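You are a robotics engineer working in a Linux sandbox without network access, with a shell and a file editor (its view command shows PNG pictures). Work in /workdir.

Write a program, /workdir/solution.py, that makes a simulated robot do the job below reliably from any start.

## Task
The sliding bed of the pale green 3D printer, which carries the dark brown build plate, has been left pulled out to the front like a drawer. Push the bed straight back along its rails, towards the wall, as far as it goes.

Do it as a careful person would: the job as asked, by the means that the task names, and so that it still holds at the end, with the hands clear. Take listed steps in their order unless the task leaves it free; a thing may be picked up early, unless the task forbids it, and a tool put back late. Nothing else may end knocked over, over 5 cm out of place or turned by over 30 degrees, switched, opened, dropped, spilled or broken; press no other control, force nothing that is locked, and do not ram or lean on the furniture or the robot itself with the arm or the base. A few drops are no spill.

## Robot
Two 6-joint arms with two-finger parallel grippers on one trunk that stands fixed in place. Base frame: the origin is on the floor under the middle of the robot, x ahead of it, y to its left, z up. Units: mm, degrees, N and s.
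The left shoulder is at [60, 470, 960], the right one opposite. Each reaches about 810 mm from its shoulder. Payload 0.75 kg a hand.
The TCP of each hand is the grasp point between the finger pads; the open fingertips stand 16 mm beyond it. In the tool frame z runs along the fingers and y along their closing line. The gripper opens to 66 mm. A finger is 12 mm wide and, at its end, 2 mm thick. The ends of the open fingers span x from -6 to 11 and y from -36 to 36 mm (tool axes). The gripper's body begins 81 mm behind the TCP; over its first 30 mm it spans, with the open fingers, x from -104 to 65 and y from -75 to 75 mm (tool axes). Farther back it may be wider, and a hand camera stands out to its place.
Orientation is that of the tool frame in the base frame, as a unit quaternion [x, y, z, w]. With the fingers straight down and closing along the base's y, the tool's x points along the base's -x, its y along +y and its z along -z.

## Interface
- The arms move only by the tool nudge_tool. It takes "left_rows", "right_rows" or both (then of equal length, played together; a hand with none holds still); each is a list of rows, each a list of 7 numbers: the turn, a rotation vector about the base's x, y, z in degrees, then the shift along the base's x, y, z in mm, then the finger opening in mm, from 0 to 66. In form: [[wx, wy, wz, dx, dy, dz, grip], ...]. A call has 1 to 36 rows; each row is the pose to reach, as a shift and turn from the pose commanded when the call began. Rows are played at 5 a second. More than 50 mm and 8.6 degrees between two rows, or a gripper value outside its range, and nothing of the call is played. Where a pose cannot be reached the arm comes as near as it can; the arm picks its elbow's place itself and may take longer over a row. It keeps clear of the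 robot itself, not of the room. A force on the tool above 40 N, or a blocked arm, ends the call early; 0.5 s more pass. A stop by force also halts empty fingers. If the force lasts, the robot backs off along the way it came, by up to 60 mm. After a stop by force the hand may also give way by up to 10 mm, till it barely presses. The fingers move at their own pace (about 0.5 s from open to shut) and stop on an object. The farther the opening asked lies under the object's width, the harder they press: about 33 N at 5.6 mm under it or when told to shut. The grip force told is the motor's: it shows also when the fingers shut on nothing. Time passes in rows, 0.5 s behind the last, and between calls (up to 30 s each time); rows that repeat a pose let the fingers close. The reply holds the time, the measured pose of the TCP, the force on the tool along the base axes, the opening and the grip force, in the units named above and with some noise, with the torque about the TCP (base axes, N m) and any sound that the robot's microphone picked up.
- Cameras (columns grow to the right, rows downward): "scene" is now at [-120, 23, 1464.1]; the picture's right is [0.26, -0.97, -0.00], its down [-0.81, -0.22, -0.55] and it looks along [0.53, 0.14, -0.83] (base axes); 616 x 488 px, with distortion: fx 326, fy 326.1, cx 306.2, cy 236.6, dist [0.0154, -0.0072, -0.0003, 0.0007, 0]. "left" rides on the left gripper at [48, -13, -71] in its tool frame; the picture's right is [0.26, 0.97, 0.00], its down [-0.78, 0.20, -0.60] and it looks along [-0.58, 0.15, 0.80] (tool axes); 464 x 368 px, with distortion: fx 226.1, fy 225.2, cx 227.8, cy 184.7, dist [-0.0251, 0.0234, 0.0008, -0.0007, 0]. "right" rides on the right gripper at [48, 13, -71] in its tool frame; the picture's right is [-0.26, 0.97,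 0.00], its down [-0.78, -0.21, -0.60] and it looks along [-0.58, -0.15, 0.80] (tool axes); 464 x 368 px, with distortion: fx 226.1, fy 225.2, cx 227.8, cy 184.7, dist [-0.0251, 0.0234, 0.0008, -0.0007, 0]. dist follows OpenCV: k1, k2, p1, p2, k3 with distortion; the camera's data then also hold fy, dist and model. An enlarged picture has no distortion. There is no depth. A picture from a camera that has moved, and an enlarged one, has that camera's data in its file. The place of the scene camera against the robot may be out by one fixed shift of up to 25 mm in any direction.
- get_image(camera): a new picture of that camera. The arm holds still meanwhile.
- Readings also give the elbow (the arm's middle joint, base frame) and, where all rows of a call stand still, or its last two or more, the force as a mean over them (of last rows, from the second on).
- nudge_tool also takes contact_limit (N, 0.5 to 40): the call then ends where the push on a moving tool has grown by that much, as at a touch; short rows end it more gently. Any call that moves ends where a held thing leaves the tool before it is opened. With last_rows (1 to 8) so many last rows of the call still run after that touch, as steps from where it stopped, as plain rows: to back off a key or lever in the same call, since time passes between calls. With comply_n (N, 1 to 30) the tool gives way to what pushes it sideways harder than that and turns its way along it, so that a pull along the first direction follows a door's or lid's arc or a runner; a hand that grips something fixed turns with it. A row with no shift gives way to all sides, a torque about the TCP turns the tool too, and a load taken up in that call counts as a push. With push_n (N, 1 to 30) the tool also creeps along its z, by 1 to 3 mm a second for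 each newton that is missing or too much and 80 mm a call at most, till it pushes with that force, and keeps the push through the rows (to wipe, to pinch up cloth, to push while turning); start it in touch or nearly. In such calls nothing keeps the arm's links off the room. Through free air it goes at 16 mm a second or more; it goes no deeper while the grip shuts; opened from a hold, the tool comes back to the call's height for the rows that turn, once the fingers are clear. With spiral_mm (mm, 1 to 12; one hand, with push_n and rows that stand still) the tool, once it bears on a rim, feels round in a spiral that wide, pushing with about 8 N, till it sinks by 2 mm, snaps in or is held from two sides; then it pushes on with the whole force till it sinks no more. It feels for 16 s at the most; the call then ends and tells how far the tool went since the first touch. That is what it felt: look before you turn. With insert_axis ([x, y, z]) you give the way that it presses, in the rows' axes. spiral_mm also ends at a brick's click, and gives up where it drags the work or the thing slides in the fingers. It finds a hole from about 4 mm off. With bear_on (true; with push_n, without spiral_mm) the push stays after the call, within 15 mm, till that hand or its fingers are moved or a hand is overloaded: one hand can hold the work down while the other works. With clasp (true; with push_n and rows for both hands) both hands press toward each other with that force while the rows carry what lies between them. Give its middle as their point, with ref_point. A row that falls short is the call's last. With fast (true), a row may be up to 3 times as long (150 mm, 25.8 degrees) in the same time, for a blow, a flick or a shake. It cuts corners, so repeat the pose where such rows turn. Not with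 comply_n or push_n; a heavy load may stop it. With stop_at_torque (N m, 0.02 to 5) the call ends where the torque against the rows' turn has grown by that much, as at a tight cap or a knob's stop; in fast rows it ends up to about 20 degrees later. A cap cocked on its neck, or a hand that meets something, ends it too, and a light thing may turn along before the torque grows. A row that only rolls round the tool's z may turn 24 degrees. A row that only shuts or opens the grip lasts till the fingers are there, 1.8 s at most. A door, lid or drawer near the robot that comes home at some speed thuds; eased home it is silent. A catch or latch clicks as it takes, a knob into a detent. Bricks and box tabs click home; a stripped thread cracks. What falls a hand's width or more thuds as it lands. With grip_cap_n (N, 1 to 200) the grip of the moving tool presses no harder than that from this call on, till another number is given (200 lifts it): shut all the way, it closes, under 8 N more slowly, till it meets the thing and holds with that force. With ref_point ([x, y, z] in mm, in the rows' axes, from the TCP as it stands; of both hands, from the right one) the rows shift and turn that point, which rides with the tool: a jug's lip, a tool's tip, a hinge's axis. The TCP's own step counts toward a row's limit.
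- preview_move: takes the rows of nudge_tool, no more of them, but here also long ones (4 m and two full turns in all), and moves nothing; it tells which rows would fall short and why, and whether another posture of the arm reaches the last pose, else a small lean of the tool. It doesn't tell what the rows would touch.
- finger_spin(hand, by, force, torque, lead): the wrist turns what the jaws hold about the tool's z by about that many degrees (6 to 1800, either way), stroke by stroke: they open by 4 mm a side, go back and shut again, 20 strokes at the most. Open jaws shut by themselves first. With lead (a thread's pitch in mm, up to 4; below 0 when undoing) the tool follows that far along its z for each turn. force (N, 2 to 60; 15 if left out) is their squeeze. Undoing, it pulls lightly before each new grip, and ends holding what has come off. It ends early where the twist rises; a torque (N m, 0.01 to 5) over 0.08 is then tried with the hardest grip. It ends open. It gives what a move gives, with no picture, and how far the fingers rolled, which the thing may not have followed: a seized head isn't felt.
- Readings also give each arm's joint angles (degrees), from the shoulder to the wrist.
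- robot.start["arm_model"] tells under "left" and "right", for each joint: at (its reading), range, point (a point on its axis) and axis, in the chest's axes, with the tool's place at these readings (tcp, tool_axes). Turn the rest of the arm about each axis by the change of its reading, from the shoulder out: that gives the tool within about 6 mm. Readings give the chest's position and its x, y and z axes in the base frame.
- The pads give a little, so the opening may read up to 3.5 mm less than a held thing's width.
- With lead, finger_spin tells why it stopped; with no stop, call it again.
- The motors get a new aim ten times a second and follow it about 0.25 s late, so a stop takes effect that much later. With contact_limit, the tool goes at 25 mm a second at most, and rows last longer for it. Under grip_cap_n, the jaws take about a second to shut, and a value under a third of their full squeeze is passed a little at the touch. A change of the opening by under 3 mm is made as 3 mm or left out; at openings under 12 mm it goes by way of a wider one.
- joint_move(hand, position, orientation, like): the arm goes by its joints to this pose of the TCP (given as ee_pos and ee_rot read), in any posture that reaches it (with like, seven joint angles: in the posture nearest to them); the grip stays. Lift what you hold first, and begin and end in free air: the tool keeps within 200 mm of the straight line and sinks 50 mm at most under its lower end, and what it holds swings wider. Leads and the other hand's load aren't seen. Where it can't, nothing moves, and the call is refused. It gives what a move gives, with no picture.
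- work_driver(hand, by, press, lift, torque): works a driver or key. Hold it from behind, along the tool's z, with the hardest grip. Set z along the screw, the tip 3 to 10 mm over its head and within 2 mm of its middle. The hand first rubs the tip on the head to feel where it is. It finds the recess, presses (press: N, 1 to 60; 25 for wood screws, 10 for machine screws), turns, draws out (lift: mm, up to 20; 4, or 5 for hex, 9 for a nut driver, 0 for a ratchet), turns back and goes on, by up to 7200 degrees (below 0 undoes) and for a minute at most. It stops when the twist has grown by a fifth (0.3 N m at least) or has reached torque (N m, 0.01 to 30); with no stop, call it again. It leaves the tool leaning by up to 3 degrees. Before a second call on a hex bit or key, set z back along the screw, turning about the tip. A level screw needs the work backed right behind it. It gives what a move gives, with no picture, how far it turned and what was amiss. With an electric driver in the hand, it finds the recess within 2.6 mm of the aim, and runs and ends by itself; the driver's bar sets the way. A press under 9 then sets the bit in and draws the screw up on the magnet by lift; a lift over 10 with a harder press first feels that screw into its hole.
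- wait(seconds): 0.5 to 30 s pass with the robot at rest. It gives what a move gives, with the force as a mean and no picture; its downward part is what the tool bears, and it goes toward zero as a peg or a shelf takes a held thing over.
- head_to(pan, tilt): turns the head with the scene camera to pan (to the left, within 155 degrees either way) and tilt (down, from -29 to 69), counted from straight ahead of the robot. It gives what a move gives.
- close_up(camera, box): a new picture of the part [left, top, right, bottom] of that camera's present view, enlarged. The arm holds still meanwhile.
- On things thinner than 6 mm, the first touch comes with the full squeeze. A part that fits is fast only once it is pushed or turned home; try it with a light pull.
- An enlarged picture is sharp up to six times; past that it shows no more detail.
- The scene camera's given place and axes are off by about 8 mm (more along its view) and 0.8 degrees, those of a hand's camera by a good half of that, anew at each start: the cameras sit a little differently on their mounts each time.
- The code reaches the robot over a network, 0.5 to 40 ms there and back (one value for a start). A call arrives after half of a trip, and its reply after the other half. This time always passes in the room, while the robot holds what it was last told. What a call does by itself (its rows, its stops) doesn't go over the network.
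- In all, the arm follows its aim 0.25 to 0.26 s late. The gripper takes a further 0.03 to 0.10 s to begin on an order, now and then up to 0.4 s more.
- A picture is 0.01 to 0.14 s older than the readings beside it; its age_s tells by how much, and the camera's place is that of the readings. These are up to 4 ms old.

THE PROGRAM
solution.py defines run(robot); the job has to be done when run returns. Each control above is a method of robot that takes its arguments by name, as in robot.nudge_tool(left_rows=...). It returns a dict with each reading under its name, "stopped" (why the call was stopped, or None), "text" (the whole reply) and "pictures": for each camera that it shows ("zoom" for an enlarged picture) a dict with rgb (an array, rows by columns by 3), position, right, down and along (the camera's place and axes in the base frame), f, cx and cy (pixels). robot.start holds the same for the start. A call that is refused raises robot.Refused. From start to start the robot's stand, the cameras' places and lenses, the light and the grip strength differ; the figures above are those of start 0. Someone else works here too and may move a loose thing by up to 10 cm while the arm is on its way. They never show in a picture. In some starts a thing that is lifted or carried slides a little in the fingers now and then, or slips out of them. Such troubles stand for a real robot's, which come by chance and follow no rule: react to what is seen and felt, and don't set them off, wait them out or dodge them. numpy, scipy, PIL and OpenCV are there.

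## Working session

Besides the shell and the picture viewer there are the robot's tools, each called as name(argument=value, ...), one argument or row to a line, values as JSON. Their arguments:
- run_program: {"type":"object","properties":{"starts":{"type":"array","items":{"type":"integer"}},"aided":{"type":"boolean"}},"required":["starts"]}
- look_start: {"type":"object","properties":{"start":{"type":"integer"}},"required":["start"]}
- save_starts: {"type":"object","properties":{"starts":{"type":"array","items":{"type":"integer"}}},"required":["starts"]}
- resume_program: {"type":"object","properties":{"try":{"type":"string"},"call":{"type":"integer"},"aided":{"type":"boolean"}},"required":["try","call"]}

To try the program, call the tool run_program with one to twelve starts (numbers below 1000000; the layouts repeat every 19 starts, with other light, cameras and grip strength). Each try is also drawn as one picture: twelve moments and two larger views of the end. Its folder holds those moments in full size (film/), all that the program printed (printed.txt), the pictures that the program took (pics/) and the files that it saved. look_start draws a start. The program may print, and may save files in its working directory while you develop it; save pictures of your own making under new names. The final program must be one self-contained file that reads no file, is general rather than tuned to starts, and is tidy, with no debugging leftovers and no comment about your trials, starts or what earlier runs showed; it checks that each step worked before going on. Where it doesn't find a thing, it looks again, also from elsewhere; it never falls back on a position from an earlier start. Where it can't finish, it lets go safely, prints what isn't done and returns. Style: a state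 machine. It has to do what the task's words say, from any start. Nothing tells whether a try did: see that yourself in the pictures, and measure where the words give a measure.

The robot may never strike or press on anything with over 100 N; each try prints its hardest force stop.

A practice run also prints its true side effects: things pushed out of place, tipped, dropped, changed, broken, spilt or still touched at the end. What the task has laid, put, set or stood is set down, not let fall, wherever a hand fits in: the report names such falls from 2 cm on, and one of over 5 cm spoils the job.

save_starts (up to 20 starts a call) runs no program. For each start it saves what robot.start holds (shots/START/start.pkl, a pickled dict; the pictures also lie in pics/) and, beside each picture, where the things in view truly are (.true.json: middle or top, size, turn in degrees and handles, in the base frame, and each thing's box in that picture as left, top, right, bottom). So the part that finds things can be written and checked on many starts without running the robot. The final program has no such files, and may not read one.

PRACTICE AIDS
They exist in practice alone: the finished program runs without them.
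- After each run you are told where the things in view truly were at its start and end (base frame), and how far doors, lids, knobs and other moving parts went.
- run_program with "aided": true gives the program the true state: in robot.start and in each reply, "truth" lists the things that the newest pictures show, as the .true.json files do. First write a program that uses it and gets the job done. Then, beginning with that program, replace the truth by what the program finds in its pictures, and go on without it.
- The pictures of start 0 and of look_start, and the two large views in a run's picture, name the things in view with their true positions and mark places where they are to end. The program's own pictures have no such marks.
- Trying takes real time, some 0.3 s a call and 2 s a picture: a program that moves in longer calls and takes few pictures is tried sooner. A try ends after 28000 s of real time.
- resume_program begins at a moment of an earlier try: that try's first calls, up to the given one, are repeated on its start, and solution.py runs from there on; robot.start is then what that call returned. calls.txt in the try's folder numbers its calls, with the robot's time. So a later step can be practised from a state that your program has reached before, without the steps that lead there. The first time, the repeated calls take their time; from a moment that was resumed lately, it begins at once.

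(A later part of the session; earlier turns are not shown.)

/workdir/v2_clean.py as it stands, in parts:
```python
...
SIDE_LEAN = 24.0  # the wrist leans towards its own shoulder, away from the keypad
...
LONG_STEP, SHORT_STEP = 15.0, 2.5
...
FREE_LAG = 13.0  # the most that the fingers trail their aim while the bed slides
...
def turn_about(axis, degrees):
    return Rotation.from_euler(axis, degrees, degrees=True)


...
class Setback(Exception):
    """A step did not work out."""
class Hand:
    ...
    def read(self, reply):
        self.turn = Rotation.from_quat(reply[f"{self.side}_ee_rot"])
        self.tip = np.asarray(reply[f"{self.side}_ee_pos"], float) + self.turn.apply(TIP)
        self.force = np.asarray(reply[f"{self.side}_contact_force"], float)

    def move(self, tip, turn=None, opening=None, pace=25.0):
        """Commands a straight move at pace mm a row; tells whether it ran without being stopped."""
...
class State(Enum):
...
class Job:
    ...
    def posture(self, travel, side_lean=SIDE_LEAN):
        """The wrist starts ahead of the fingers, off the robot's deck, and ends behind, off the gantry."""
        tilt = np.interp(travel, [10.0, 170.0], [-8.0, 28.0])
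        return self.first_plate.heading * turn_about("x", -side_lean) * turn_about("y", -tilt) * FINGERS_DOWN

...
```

```bash
cd /workdir && diff solution.py v2_clean.py && cat solution.py && cat exp_yaw.py | head -100
```

```text
"""Pushes the 3D printer's bed back along its rails to the end stop.

The head camera finds the build plate, the left hand's camera places the bed's bare front lip
against the fingertips, and a light touch gives its height. The shut fingers then push on the lip
until the bed stops, and the head camera measures how far it went once the hand is clear.
Lengths are in mm and angles in degrees.
"""

from dataclasses import dataclass
from enum import Enum, auto

import cv2
import numpy as np
from scipy.ndimage import gaussian_filter1d, grey_opening, map_coordinates
from scipy.optimize import least_squares
from scipy.spatial.transform import Rotation

# The printer, in the plate's frame: origin in the middle of its top, x back along the rails, z up.
PLATE_AREA = 280.0 * 258.0
PLATE_EDGES = [  # the straight parts of the outline, anticlockwise
    ((140, -120), (140, 120)),
    ((131, 129), (-131, 129)),
    ((-140, 120), (-140, -28)),
    ((-138, -33), (-130, -40)),
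    ((-128, -46), (-128, -120)),
    ((-119, -129), (131, -129)),
]
LIP = np.array([-135.0, -88.0, 0.0])  # the bed's own front edge, beside the plate's lifting tab
STROKE = 210.0  # length of the bed's travel
STROKE_TOLERANCE = 5.0

# The robot.
UP = np.array([0.0, 0.0, 1.0])
TIP = np.array([0.0, 0.0, 16.0])  # the fingertips in the tool frame
FINGERS_DOWN = Rotation.from_quat([0.0, 1.0, 0.0, 0.0])
OPEN, SHUT = 66.0, 0.0
LEFT_SHOULDER = np.array([60.0, 470.0, 960.0])
REST = {"left": np.array([190.0, 300.0, 1060.0]), "right": np.array([125.0, -260.0, 1050.0])}
HEAD_VIEWS = [(5, 52), (25, 48), (-20, 48), (5, 35), (5, 65)]  # pan, tilt
HAND_VIEWS = [(150.0, y, 1130.0) for y in (200.0, 120.0, 40.0)]

# The push.
LOOKOUTS = [(-10, 55, 140), (-15, 25, 100), (-25, 75, 165), (-5, 40, 120)]  # fingertips, from the lip
TOUCH_INSET = 20.0  # how far behind the lip the height is felt
RUN_UP = 23.0  # how far before the lip the fingers come down
DEPTH = 14.0  # fingertips under the plate's top: below the lip, above the printer's base
SIDE_LEAN = 24.0  # the wrist leans towards its own shoulder, away from the keypad
PITCH_SHARE = 0.4  # the share of the hand's pitch error that also tips its line of travel
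LONG_STEP, SHORT_STEP = 15.0, 2.5
EASING = 30.0  # short steps begin within this distance of the end stop
FREE_LAG = 13.0  # the most that the fingers trail their aim while the bed slides
MAX_SETBACKS = 4


def turn_about(axis, degrees):
    return Rotation.from_euler(axis, degrees, degrees=True)


def sample_outline(spacing=7.0):
    """Points on the plate's outline and their outward normals."""
    points, normals = [], []
    for start, end in np.array(PLATE_EDGES, float):
        side = end - start
        length = np.linalg.norm(side)
        for share in np.linspace(0, 1, int(length / spacing) + 2):
            points.append([*(start + share * side), 0.0])
            normals.append([side[1] / length, -side[0] / length, 0.0])
    return np.array(points), np.array(normals)


OUTLINE, OUTWARD = sample_outline()


class View:
    """A picture together with its camera's model."""

    def __init__(self, picture):
        self.rgb = np.asarray(picture["rgb"])
        self.size = np.array(self.rgb.shape[1::-1])
        self.position = np.asarray(picture["position"], float)
        self.axes = np.array([picture[key] for key in ("right", "down", "along")], float)
        self.focal = np.array([picture["f"], picture.get("fy", picture["f"])], float)
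        self.centre = np.array([picture["cx"], picture["cy"]], float)
        self.dist = np.asarray(picture.get("dist", np.zeros(5)), float)
        smooth = cv2.GaussianBlur(self.rgb.astype(np.float32), (0, 0), 0.8)
        # The opening wipes thin print off the plate; the logarithm makes contrast independent of light.
        self.shade = np.log(cv2.morphologyEx(smooth.mean(axis=2), cv2.MORPH_OPEN, np.ones((3, 3))) + 8.0)
        # In deep shadow the printer is as dark as the plate, but it stays greener.
        red, green, _ = cv2.split(np.log(smooth + 8.0))
        self.tone = self.shade + 2.0 * cv2.GaussianBlur(green - red, (0, 0), 0.8)

    def project(self, points):
        local = (points - self.position) @ self.axes.T
        depth = np.maximum(local[..., 2], 1.0)
        x, y = np.clip(local[..., 0] / depth, -2, 2), np.clip(local[..., 1] / depth, -2, 2)
        k1, k2, p1, p2, k3 = self.dist
        r2 = x * x + y * y
        gain = 1 + r2 * (k1 + r2 * (k2 + r2 * k3))
        bent = np.stack([x * gain + 2 * p1 * x * y + p2 * (r2 + 2 * x * x),
                         y * gain + 2 * p2 * x * y + p1 * (r2 + 2 * y * y)], axis=-1)
        return bent * self.focal + self.centre

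    def rays(self, pixels):
        flat = ((pixels - self.centre) / self.focal).reshape(-1, 1, 2)
        flat = cv2.undistortPoints(flat, np.eye(3), self.dist).reshape(-1, 2)
        return np.column_stack([flat, np.ones(len(flat))]) @ self.axes

    def tone_at(self, points):
        pixels = self.project(points)
        return map_coordinates(self.tone, [pixels[..., 1], pixels[..., 0]], order=1, mode="nearest")

    def colour_at(self, points):
        column, row = np.clip(self.project(points), 0, self.size - 1).astype(int).T
        return np.median(self.rgb[row, column], axis=0) + 1.0

    def box_around(self, points):
        """A box of the picture's own proportions that holds the points with a margin."""
        pixels = self.project(points)
        low, high = pixels.min(axis=0), pixels.max(axis=0)
        extent = self.size * min(1.0, 1.4 * ((high - low) / self.size).max())
        corner = np.clip((low + high - extent) / 2, 0, self.size - extent)
        return [int(value) for value in (*corner, *(corner + extent))]


@dataclass
class Plate:
    """A pose of the build plate, and the share of its outline that a picture bears out."""

    centre: np.ndarray
    turn: Rotation
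    support: float = 0.0

    def place(self, points):
        return points @ self.turn.as_matrix().T + self.centre

    def local(self, point):
        return self.turn.inv().apply(point - self.centre)

    def moved(self, step):
        return Plate(self.centre + step[:3], Rotation.from_rotvec(np.radians(step[3:])) * self.turn)

    @property
    def heading(self):
        """The level turn from the base's x to the rails."""
        x, y, _ = self.turn.apply([1.0, 0.0, 0.0])
        return turn_about("z", np.degrees(np.arctan2(y, x)))


def edge_points(view, plate, reach):
    """Where the plate meets something lighter or greener, across each point of its expected outline."""
    pad = 8
    offsets = 0.5 * np.arange(-2 * reach - pad, 2 * reach + pad + 1)
    probes = plate.place(OUTLINE[:, None] + offsets[:, None] * OUTWARD[:, None])
    inside = view.tone_at(plate.place(OUTLINE - (reach + 6) * OUTWARD))
    # The opening drops printed lines; the cap keeps the borders of shadows from outshining the edge.
    profile = np.minimum(grey_opening(view.tone_at(probes), size=(1, 9)), inside[:, None] + 0.8)
    slope = gaussian_filter1d(profile, 2.5, axis=1, order=1, mode="nearest")[:, pad:-pad]
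    best, rows = slope.argmax(axis=1), np.arange(len(OUTLINE))
    rise = profile[rows, best + 2 * pad] - profile[rows, best]
    return probes[rows, best + pad], (rise > 0.22) & (best > 0) & (best < slope.shape[1] - 1)


def edge_gaps(plate, eye, points, found):
    """How far outside the plate's outline the found edge points are seen from the eye."""
    origin, sight = plate.local(eye), plate.turn.inv().apply(points[found] - eye)
    hits = origin - sight * (origin[2] / sight[:, 2:])
    return ((hits - OUTLINE[found]) * OUTWARD[found]).sum(axis=1)


def fit_plate(view, plate, tilt_error):
    """Refines a rough pose on the plate's edges; tilt_error is how far the camera may be off level."""
    for reach in (16, 12, 8, 5, 4):
        points, found = edge_points(view, plate, reach)
        if found.mean() < 0.25:
            return Plate(plate.centre, plate.turn)

        def residuals(step):
            pose, scale = plate.moved(step), reach / 5.0
            gaps = edge_gaps(pose, view.position, points, found) / scale
            lean = np.degrees(pose.turn.apply(UP)[:2])
            return np.concatenate([scale * np.sign(gaps) * np.sqrt(np.log1p(gaps ** 2)),
                                   3.0 * lean / tilt_error, 0.01 * step[:3]])

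        plate = plate.moved(least_squares(residuals, np.zeros(6), max_nfev=40).x)
    on_outline = np.abs(edge_gaps(plate, view.position, points, found)) < 2.0
    return Plate(plate.centre, plate.turn, np.count_nonzero(on_outline) / len(OUTLINE))


def plate_guesses(view):
    """Level poses for those dark patches in a picture that have the plate's shape and lie in reach."""
    guesses = []
    for level in np.log([43.0, 53.0, 66.0, 83.0, 103.0]):
        mask = cv2.morphologyEx((view.shade < level).astype(np.uint8), cv2.MORPH_OPEN, np.ones((5, 5)))
        for contour in cv2.findContours(mask, cv2.RETR_LIST, cv2.CHAIN_APPROX_SIMPLE)[0]:
            rays = view.rays(contour[:, 0])
            if cv2.contourArea(contour) < 1200 or rays[:, 2].max() > -0.2:
                continue
            flat = (rays[:, :2] / -rays[:, 2:]).astype(np.float32)
            middle, sides, angle = cv2.minAreaRect(flat)
            if min(sides) < 0.7 * max(sides) or cv2.contourArea(flat) < 0.7 * np.prod(sides):
                continue
            centre = view.position + np.sqrt(PLATE_AREA / np.prod(sides)) * np.array([*middle, -1.0])
            is_new = all(np.linalg.norm(centre - other.centre) > 10 for other in guesses)
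            if is_new and np.linalg.norm(centre - LEFT_SHOULDER) < 950:
                guesses.append(Plate(centre, turn_about("z", (angle + 45) % 90 - 45)))
    return guesses


def fit_in_head_view(view, guess):
    return fit_plate(view, guess, tilt_error=1.0)


def fit_in_hand_view(view, guess):
    """The hand's camera may be degrees off, so the outline is first sought all round the guess."""
    spread = np.arange(-63.0, 64.0, 7.0)
    shifts = np.stack(np.meshgrid(spread, spread, np.arange(-48.0, 49.0, 12.0)), axis=-1).reshape(-1, 1, 3)
    outer, inner = (OUTLINE + 7 * OUTWARD)[::3], (OUTLINE - 7 * OUTWARD)[::3]
    fits = []
    for twist in (-6, -3, 0, 3, 6):
        plate = Plate(guess.centre, turn_about("z", twist) * guess.heading)
        contrast = view.tone_at(plate.place(outer) + shifts) - view.tone_at(plate.place(inner) + shifts)
        shift = shifts[np.clip(contrast, -0.6, 0.6).mean(axis=1).argmax(), 0]
        fits.append(fit_plate(view, Plate(plate.centre + shift, plate.turn), tilt_error=6.0))
    return max(fits, key=lambda fit: fit.support)


def is_dark_brown(view, plate):
    """Judged against the plate's surroundings, which share the camera's exposure and colour cast."""
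    red, green, blue = view.colour_at(plate.place(0.7 * OUTLINE))
    ring_red, ring_green, ring_blue = view.colour_at(plate.place(OUTLINE + 9 * OUTWARD))
    return red / blue > ring_red / ring_blue and ring_green > 1.4 * green


def find_plate(view, fit):
    """The best supported plate anywhere in a picture, or None."""
    plates = [fit(view, guess) for guess in plate_guesses(view)]
    plates = [plate for plate in plates if plate.support > 0.6 and is_dark_brown(view, plate)]
    return max(plates, key=lambda plate: plate.support, default=None)


class Setback(Exception):
    """A step did not work out."""


class Hand:
    """One arm, moved by its fingertips; keeps both the commanded and the measured pose."""

    def __init__(self, robot, side):
        self.robot, self.side = robot, side
        self.opening = float(np.clip(robot.start[f"{side}_grip_width"], SHUT, OPEN))
        self.read(robot.start)
        self.aim, self.aim_turn = self.tip, self.turn

    def read(self, reply):
        self.turn = Rotation.from_quat(reply[f"{self.side}_ee_rot"])
        self.tip = np.asarray(reply[f"{self.side}_ee_pos"], float) + self.turn.apply(TIP)
        self.force = np.asarray(reply[f"{self.side}_contact_force"], float)

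    def move(self, tip, turn=None, opening=None, pace=25.0):
        """Commands a straight move at pace mm a row; tells whether it ran without being stopped."""
        turn = self.aim_turn if turn is None else turn
        self.opening = self.opening if opening is None else opening
        shift = (tip - turn.apply(TIP)) - (self.aim - self.aim_turn.apply(TIP))
        twist = np.degrees((turn * self.aim_turn.inv()).as_rotvec())
        count = int(np.clip(np.ceil(max(np.linalg.norm(shift) / pace, np.linalg.norm(twist) / 5.0)), 1, 36))
        rows = [[*(twist * row / count).tolist(), *(shift * row / count).tolist(), self.opening]
                for row in range(1, count + 1)]
        reply = self.robot.nudge_tool(**{f"{self.side}_rows": rows})
        self.read(reply)
        self.aim, self.aim_turn = (self.tip, self.turn) if reply["stopped"] else (tip, turn)
        return not reply["stopped"]

    def go(self, tip, turn=None, opening=None, pace=25.0):
        """A move through free air, which has to arrive."""
        if not self.move(tip, turn, opening, pace) or np.linalg.norm(self.tip - tip) > 35:
            raise Setback(f"the {self.side} hand did not get where it was sent")

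    def look(self):
        self.read(self.robot.wait(seconds=0.5))
        return View(self.robot.get_image(camera=self.side)["pictures"][self.side])


class State(Enum):
    CLEAR = auto()
    LOCATE = auto()
    SIGHT = auto()
    TOUCH = auto()
    LOWER = auto()
    PUSH = auto()
    WITHDRAW = auto()
    VERIFY = auto()
    GIVE_UP = auto()
    END = auto()


class Job:
    """The state machine: each state's method does one step, checks it and names the next state."""

    def __init__(self, robot):
        self.robot = robot
        self.hand, self.idle_hand = Hand(robot, "left"), Hand(robot, "right")
        self.first_plate = None  # the plate as it was first found
        self.plate = None  # the plate as it was last seen
        self.lip = None  # the lip, in the terms of the arm's readings
        self.height = None  # the reading at which the fingertips touch the pulled-out plate
        self.slope = 0.0  # how much that reading rises for each mm along the rails
        self.run_up = RUN_UP
        self.at_bed = False  # whether the fingers are down at the bed
        self.stalls = []  # the bed's travel after each push that came to a stop
        self.setbacks = []

    def run(self):
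        steps = {State.CLEAR: self.clear, State.LOCATE: self.locate, State.SIGHT: self.sight,
                 State.TOUCH: self.touch, State.LOWER: self.lower, State.PUSH: self.push,
                 State.WITHDRAW: self.withdraw, State.VERIFY: self.verify, State.GIVE_UP: self.give_up}
        state = State.CLEAR
        while state is not State.END:
            try:
                state = steps[state]()
            except (Setback, self.robot.Refused) as trouble:
                print(f"{state.name}: {trouble}")
                self.setbacks.append(str(trouble))
                state = State.CLEAR if len(self.setbacks) < MAX_SETBACKS else State.GIVE_UP

    @property
    def rails(self):
        return self.first_plate.heading.apply([1.0, 0.0, 0.0])

    @property
    def travel(self):
        return float((self.plate.centre - self.first_plate.centre) @ self.rails)

    def posture(self, travel, side_lean=SIDE_LEAN):
        """The wrist starts ahead of the fingers, off the robot's deck, and ends behind, off the gantry."""
        tilt = np.interp(travel, [10.0, 170.0], [-8.0, 28.0])
        return self.first_plate.heading * turn_about("x", -side_lean) * turn_about("y", -tilt) * FINGERS_DOWN

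    def line(self, advance):
        """The fingertips' place on the line of the push, so far past where the lip was sighted."""
        height = self.height + self.slope * (self.travel + advance) - DEPTH
        return np.array([*self.lip[:2], height]) + advance * self.rails

    def rest(self, hand):
        """Takes a hand off the bed if it is there, then back from the bench and aside."""
        if hand is self.hand and self.at_bed:
            hand.move(hand.tip - 6 * self.rails + 16 * UP, pace=8)
            hand.go(hand.aim - hand.turn.apply([0.0, 0.0, 80.0]), pace=15)
            self.at_bed = False
        goal = REST[hand.side]
        if hand.tip[0] > goal[0] + 40:
            hand.go(np.array([goal[0] + 20, hand.aim[1], max(hand.aim[2], 980.0)]))
        if np.linalg.norm(hand.aim - goal) > 1:
            hand.go(goal, FINGERS_DOWN)

    def survey(self):
        """Finds the plate with the head camera, or else from above with the hand's."""
        for pan, tilt in HEAD_VIEWS:
            self.robot.head_to(pan=pan, tilt=tilt)
            self.hand.read(self.robot.wait(seconds=0.5))
            view = View(self.robot.get_image(camera="scene")["pictures"]["scene"])
            plate = find_plate(view, fit_in_head_view)
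            if plate:
                reply = self.robot.close_up(camera="scene", box=view.box_around(plate.place(OUTLINE)))
                enlarged = fit_in_head_view(View(reply["pictures"]["zoom"]), plate)
                return enlarged if enlarged.support > 0.6 else plate
        for tip in HAND_VIEWS:
            self.hand.go(np.array(tip), turn_about("y", -22) * FINGERS_DOWN, OPEN)
            plate = find_plate(self.hand.look(), fit_in_hand_view)
            if plate:
                self.rest(self.hand)
                return plate
        raise Setback("the build plate was not found")

    def clear(self):
        """Gets both arms off the bench and out of the head camera's view."""
        self.rest(self.hand)
        self.rest(self.idle_hand)
        return State.LOCATE

    def locate(self):
        self.plate = self.survey()
        self.first_plate = self.first_plate or self.plate
        return State.SIGHT

    def sight(self):
        """Measures the lip from the fingertips with the hand's camera, until two views agree."""
        heading = self.first_plate.heading
        swing = turn_about("y", -np.interp(self.travel, [40.0, 170.0], [0.0, 24.0]))
        lip, sightings = self.plate.place(LIP), []
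        for offset in LOOKOUTS:
            self.hand.go(lip + (heading * swing).apply(offset), heading * swing * FINGERS_DOWN, OPEN)
            seen = fit_in_hand_view(self.hand.look(), Plate(lip - heading.apply(LIP), heading))
            if seen.support < 0.45:
                continue
            lip = self.hand.tip + heading.apply(LIP - seen.local(self.hand.tip))
            for earlier in sightings:
                if np.linalg.norm(lip - earlier) < 9:
                    self.lip = (lip + earlier) / 2
                    self.slope = PITCH_SHARE * seen.turn.apply([1.0, 0.0, 0.0])[2]
                    return State.TOUCH if self.height is None or self.travel < STROKE / 2 else State.LOWER
            sightings.append(lip)
        raise Setback("the hand's camera gave no steady place for the bed's lip")

    def touch(self):
        """Feels the plate's height: the fingertips sink in small steps until they stay behind."""
        spot = self.lip + TOUCH_INSET * self.rails
        self.hand.go(spot + 60 * UP, self.posture(self.travel), SHUT)
        self.at_bed = True
        self.hand.go(spot + 17 * UP, pace=10)
        heights, free_force = [self.hand.tip[2]], self.hand.force[2]
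        while self.hand.aim[2] > spot[2] - 36:
            self.hand.go(self.hand.aim - SHORT_STEP * UP)
            heights.append(self.hand.tip[2])
            if len(heights) > 2 and heights[-3] - heights[-1] < 1.0 and self.hand.force[2] > free_force + 2:
                break
        else:
            raise Setback("the fingertips did not meet the plate")
        if abs(heights[-1] - spot[2]) > 24:
            raise Setback("the plate was felt at another height than it was seen")
        self.height = heights[-1] - self.slope * self.travel
        self.hand.go(np.array([*spot[:2], heights[-1] + 40]), pace=15)
        return State.LOWER

    def lower(self):
        """Brings the shut fingers down just in front of the lip."""
        start = self.line(-self.run_up)
        self.hand.go(start + 54 * UP, self.posture(self.travel), SHUT)
        self.at_bed = True
        if not self.hand.move(start - 2 * UP, pace=10) or self.hand.tip[2] > start[2] + 10:
            self.run_up += 8.0
            raise Setback("the fingers did not get down in front of the lip")
        return State.PUSH

    def push(self):
        """Pushes along the rails, easing in at the end, until the fingers stop following their aim.

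        The joints' friction drowns the bed's resistance in the force reading, so the end stop is
        told by the growth of the distance by which the fingers trail. A repeated push is firmer.
        """
        remaining = STROKE - self.travel
        stall_lag = FREE_LAG + (3.0 if self.stalls else 0.0)
        advance = reached = -self.run_up
        trim = self.hand.aim - self.line(advance)
        lags = []
        while reached < remaining + 35:
            easing = reached > remaining - EASING
            advance += SHORT_STEP if easing else LONG_STEP
            ran = self.hand.move(self.line(advance) + trim, self.posture(self.travel + advance), pace=5)
            reached = float((self.hand.tip - self.lip) @ self.rails)
            drift = self.hand.tip - self.line(reached)
            lags.append(advance - reached)
            growth = lags[-1] - min(lags[-4:])
            if not ran or (lags[-1] > stall_lag and growth > (4.5 if easing else 10.0)):
                return State.WITHDRAW
            if abs(drift[2]) > 10 or np.linalg.norm(drift) > 20 or lags[-1] > 30:
                raise Setback("the fingers strayed from the line of the push")
            correction = (drift - np.clip(drift, -1.5, 1.5)) * (0.2 if easing else 0.6)
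            trim = np.clip(trim - correction, -9.0, 9.0)
        raise Setback("the fingers met no end stop")

    def withdraw(self):
        self.rest(self.hand)
        return State.VERIFY

    def verify(self):
        """The bed is home if it went its whole stroke, or if a fresh push moved it no farther."""
        self.plate = self.survey()
        stopped_again = self.travel > STROKE / 2 and any(abs(self.travel - old) < 4 for old in self.stalls)
        if self.travel > STROKE - STROKE_TOLERANCE:
            print(f"Done: the bed went {self.travel:.0f} mm back to its end stop, and the hands are clear.")
        elif stopped_again:
            print(f"The bed stopped twice at {self.travel:.0f} mm of its {STROKE:.0f} mm stroke. "
                  "It was not forced farther, and the hands are clear.")
        else:
            self.stalls.append(self.travel)
            raise Setback(f"the bed has gone only {self.travel:.0f} mm of {STROKE:.0f} mm")
        return State.END

    def give_up(self):
        for hand in (self.hand, self.idle_hand):
            try:
                self.rest(hand)
            except (Setback, self.robot.Refused):
                print(f"Not done: the {hand.side} hand could not be taken clear.")
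        print(f"Not done: the bed was not confirmed at its rear end stop ({self.setbacks[-1]}).")
        return State.END


def run(robot):
    Job(robot).run()
"""Pushes the 3D printer's bed back along its rails to the end stop.

The head camera finds the build plate, the left hand's camera places the bed's bare front lip
against the fingertips, and a light touch gives its height. The shut fingers then push on the lip
until the bed stops, and the head camera measures how far it went once the hand is clear.
Lengths are in mm and angles in degrees.
"""

from dataclasses import dataclass
from enum import Enum, auto

import cv2
import numpy as np
from scipy.ndimage import gaussian_filter1d, grey_opening, map_coordinates
from scipy.optimize import least_squares
from scipy.spatial.transform import Rotation

# The printer, in the plate's frame: origin in the middle of its top, x back along the rails, z up.
PLATE_AREA = 280.0 * 258.0
PLATE_EDGES = [  # the straight parts of the outline, anticlockwise
    ((140, -120), (140, 120)),
    ((131, 129), (-131, 129)),
    ((-140, 120), (-140, -28)),
    ((-138, -33), (-130, -40)),
    ((-128, -46), (-128, -120)),
    ((-119, -129), (131, -129)),
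]
LIP = np.array([-135.0, -88.0, 0.0])  # the bed's own front edge, beside the plate's lifting tab
STROKE = 210.0  # length of the bed's travel
STROKE_TOLERANCE = 5.0

# The robot.
UP = np.array([0.0, 0.0, 1.0])
TIP = np.array([0.0, 0.0, 16.0])  # the fingertips in the tool frame
FINGERS_DOWN = Rotation.from_quat([0.0, 1.0, 0.0, 0.0])
OPEN, SHUT = 66.0, 0.0
LEFT_SHOULDER = np.array([60.0, 470.0, 960.0])
REST = {"left": np.array([190.0, 300.0, 1060.0]), "right": np.array([125.0, -260.0, 1050.0])}
HEAD_VIEWS = [(5, 52), (25, 48), (-20, 48), (5, 35), (5, 65)]  # pan, tilt
HAND_VIEWS = [(150.0, y, 1130.0) for y in (200.0, 120.0, 40.0)]

# The push.
LOOKOUTS = [(-10, 55, 140), (-15, 25, 100), (-25, 75, 165), (-5, 40, 120)]  # fingertips, from the lip
TOUCH_INSET = 20.0  # how far behind the lip the height is felt
RUN_UP = 23.0  # how far before the lip the fingers come down
DEPTH = 14.0  # fingertips under the plate's top: below the lip, above the printer's base
SIDE_LEAN = 24.0  # the wrist leans towards its own shoulder, away from the keypad
PITCH_SHARE = 0.4  # the share of the hand's pitch error that also tips its line of travel
LONG_STEP, SHORT_STEP = 15.0, 2.5
EASING = 30.0  # short steps begin within this distance of the end stop
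FREE_LAG = 13.0  # the most that the fingers trail their aim while the bed slides
MAX_SETBACKS = 4


def turn_about(axis, degrees):
    return Rotation.from_euler(axis, degrees, degrees=True)


def sample_outline(spacing=7.0):
    """Points on the plate's outline and their outward normals."""
    points, normals = [], []
    for start, end in np.array(PLATE_EDGES, float):
        side = end - start
        length = np.linalg.norm(side)
        for share in np.linspace(0, 1, int(length / spacing) + 2):
            points.append([*(start + share * side), 0.0])
            normals.append([side[1] / length, -side[0] / length, 0.0])
    return np.array(points), np.array(normals)


OUTLINE, OUTWARD = sample_outline()


class View:
    """A picture together with its camera's model."""

    def __init__(self, picture):
        self.rgb = np.asarray(picture["rgb"])
        self.size = np.array(self.rgb.shape[1::-1])
        self.position = np.asarray(picture["position"], float)
        self.axes = np.array([picture[key] for key in ("right", "down", "along")], float)
        self.focal = np.array([picture["f"], picture.get("fy", picture["f"])], float)
        self.centre = np.array([picture["cx"], picture["cy"]], float)
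        self.dist = np.asarray(picture.get("dist", np.zeros(5)), float)
        smooth = cv2.GaussianBlur(self.rgb.astype(np.float32), (0, 0), 0.8)
        # The opening wipes thin print off the plate; the logarithm makes contrast independent of light.
        self.shade = np.log(cv2.morphologyEx(smooth.mean(axis=2), cv2.MORPH_OPEN, np.ones((3, 3))) + 8.0)
        # In deep shadow the printer is as dark as the plate, but it stays greener.
        red, green, _ = cv2.split(np.log(smooth + 8.0))
        self.tone = self.shade + 2.0 * cv2.GaussianBlur(green - red, (0, 0), 0.8)

    def project(self, points):
        local = (points - self.position) @ self.axes.T
        depth = np.maximum(local[..., 2], 1.0)
        x, y = np.clip(local[..., 0] / depth, -2, 2), np.clip(local[..., 1] / depth, -2, 2)
        k1, k2, p1, p2, k3 = self.dist
        r2 = x * x + y * y
        gain = 1 + r2 * (k1 + r2 * (k2 + r2 * k3))
        bent = np.stack([x * gain + 2 * p1 * x * y + p2 * (r2 + 2 * x * x),
                         y * gain + 2 * p2 * x * y + p1 * (r2 + 2 * y * y)], axis=-1)
```

```bash
cd /workdir && diff v2_clean.py exp_yaw.py; ls; ls -d */ | head -50
```

```text
490c490,510
<     Job(robot).run()
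---
>     job = Job(robot)
>     job.rest(job.hand)
>     h = job.idle_hand
>     robot.head_to(pan=-25, tilt=35)
>     robot.wait(seconds=0.5)
>     def shot():
>         v = View(robot.get_image(camera="scene")["pictures"]["scene"])
>         robot.close_up(camera="scene", box=v.box_around(np.array([[330, h.tip[1] + 100, 1050], [380, h.tip[1] - 110, 1280.0]])))
>     shot()
>     log = []
>     yaw = 0
>     while h.aim[0] > 170:
>         ok = h.move(h.aim - [15, 0, 0])
>         lag = h.tip[0] - h.aim[0]
>         log.append(f"{h.tip[0]:.0f}:{lag:.0f}/{np.linalg.norm(h.force):.0f}")
>         if not ok or (lag > 14 and yaw > -60):
>             shot()
>             yaw -= 20
>             h.move(h.tip, turn_about("z", -20) * h.aim_turn)
>             log.append(f"[yaw {yaw} ok {ok} F {np.linalg.norm(h.force):.0f}]")
>     print(" ".join(log))
body.py
chk.png
chk.py
cls.py
deck.py
depth.png
depth.py
evalh.py
evalv.py
exp_yaw.py
lib.py
mkdbg.py
mont.py
pics
runs
shots
solution.py
start0
starts.py
ts.py
tv.py
util.py
v1_clean.py
v1_dbg.py
v1_endtouch.py
v1_keep.py
v2_clean.py
v2t.py
vision.py
viz
pics/
runs/
shots/
start0/
viz/
```

```bash
cd /workdir && python3 - <<'EOF'
s = open('v2_clean.py').read()

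def rep(a, b):
    global s
    assert s.count(a) == 1, (a, s.count(a))
    s = s.replace(a, b)

rep('''HAND_VIEWS = [(150.0, y, 1130.0) for y in (200.0, 120.0, 40.0)]
''', '''HAND_VIEWS = [(150.0, y, 1130.0) for y in (200.0, 120.0, 40.0)]
BENCH_CLEAR_X = 200.0  # fingertips nearer than this are clear of the tubes over the bench
SHEDDING_TWIST, MAX_TWISTS = -20.0, 3
''')
rep('''FREE_LAG = 13.0  # the most that the fingers trail their aim while the bed slides
''', '''FREE_LAG = 13.0  # the most that the fingers trail their aim while nothing holds them up
''')
rep('''class State(Enum):
    CLEAR = auto()
''', '''class State(Enum):
    UNHOOK = auto()
    CLEAR = auto()
''')
rep('''        steps = {State.CLEAR: self.clear, State.LOCATE: self.locate, State.SIGHT: self.sight,
                 State.TOUCH: self.touch, State.LOWER: self.lower, State.PUSH: self.push,
                 State.WITHDRAW: self.withdraw, State.VERIFY: self.verify, State.GIVE_UP: self.give_up}
        state = State.CLEAR
''', '''        steps = {State.UNHOOK: self.unhook, State.CLEAR: self.clear, State.LOCATE: self.locate,
                 State.SIGHT: self.sight, State.TOUCH: self.touch, State.LOWER: self.lower,
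                 State.PUSH: self.push, State.WITHDRAW: self.withdraw, State.VERIFY: self.verify,
                 State.GIVE_UP: self.give_up}
        state = State.UNHOOK
''')
rep('''    def posture(self, travel, side_lean=SIDE_LEAN):''', '''    def posture(self, travel):''')
rep('''turn_about("x", -side_lean)''', '''turn_about("x", -SIDE_LEAN)''')
rep('''    def clear(self):
''', '''    def unhook(self):
        """Draws the idle hand back step by step; a twist of the wrist sheds a tube that holds it back."""
        hand, twists = self.idle_hand, 0
        while hand.aim[0] > BENCH_CLEAR_X:
            if hand.move(hand.aim - [LONG_STEP, 0.0, 0.0]) and hand.tip[0] - hand.aim[0] < FREE_LAG:
                continue
            if twists == MAX_TWISTS:
                hand.move(hand.tip)
                raise Setback(f"something holds the {hand.side} hand back")
            hand.move(hand.tip, turn_about("z", SHEDDING_TWIST) * hand.aim_turn)
            twists += 1
        return State.CLEAR

    def clear(self):
''')
open('v3_clean.py', 'w').write(s)
EOF
awk 'length > 110 {print FILENAME": "FNR}' v3_clean.py; python3 -m pyflakes v3_clean.py 2>&1 | head; python3 -c "import ast;ast.parse(open('v3_clean.py').read())" && cp v3_clean.py solution.py && diff v2_clean.py solution.py
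```

```text
python3.13: No module named pyflakes
40a41,42
> BENCH_CLEAR_X = 200.0  # fingertips nearer than this are clear of the tubes over the bench
> SHEDDING_TWIST, MAX_TWISTS = -20.0, 3
51c53
< FREE_LAG = 13.0  # the most that the fingers trail their aim while the bed slides
---
> FREE_LAG = 13.0  # the most that the fingers trail their aim while nothing holds them up
283a286
>     UNHOOK = auto()
313,316c316,320
<         steps = {State.CLEAR: self.clear, State.LOCATE: self.locate, State.SIGHT: self.sight,
<                  State.TOUCH: self.touch, State.LOWER: self.lower, State.PUSH: self.push,
<                  State.WITHDRAW: self.withdraw, State.VERIFY: self.verify, State.GIVE_UP: self.give_up}
<         state = State.CLEAR
---
>         steps = {State.UNHOOK: self.unhook, State.CLEAR: self.clear, State.LOCATE: self.locate,
>                  State.SIGHT: self.sight, State.TOUCH: self.touch, State.LOWER: self.lower,
>                  State.PUSH: self.push, State.WITHDRAW: self.withdraw, State.VERIFY: self.verify,
>                  State.GIVE_UP: self.give_up}
>         state = State.UNHOOK
333c337
<     def posture(self, travel, side_lean=SIDE_LEAN):
---
>     def posture(self, travel):
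336c340
<         return self.first_plate.heading * turn_about("x", -side_lean) * turn_about("y", -tilt) * FINGERS_DOWN
---
>         return self.first_plate.heading * turn_about("x", -SIDE_LEAN) * turn_about("y", -tilt) * FINGERS_DOWN
372a377,389
> 
>     def unhook(self):
>         """Draws the idle hand back step by step; a twist of the wrist sheds a tube that holds it back."""
>         hand, twists = self.idle_hand, 0
>         while hand.aim[0] > BENCH_CLEAR_X:
>             if hand.move(hand.aim - [LONG_STEP, 0.0, 0.0]) and hand.tip[0] - hand.aim[0] < FREE_LAG:
>                 continue
>             if twists == MAX_TWISTS:
>                 hand.move(hand.tip)
>                 raise Setback(f"something holds the {hand.side} hand back")
>             hand.move(hand.tip, turn_about("z", SHEDDING_TWIST) * hand.aim_turn)
>             twists += 1
>         return State.CLEAR
```

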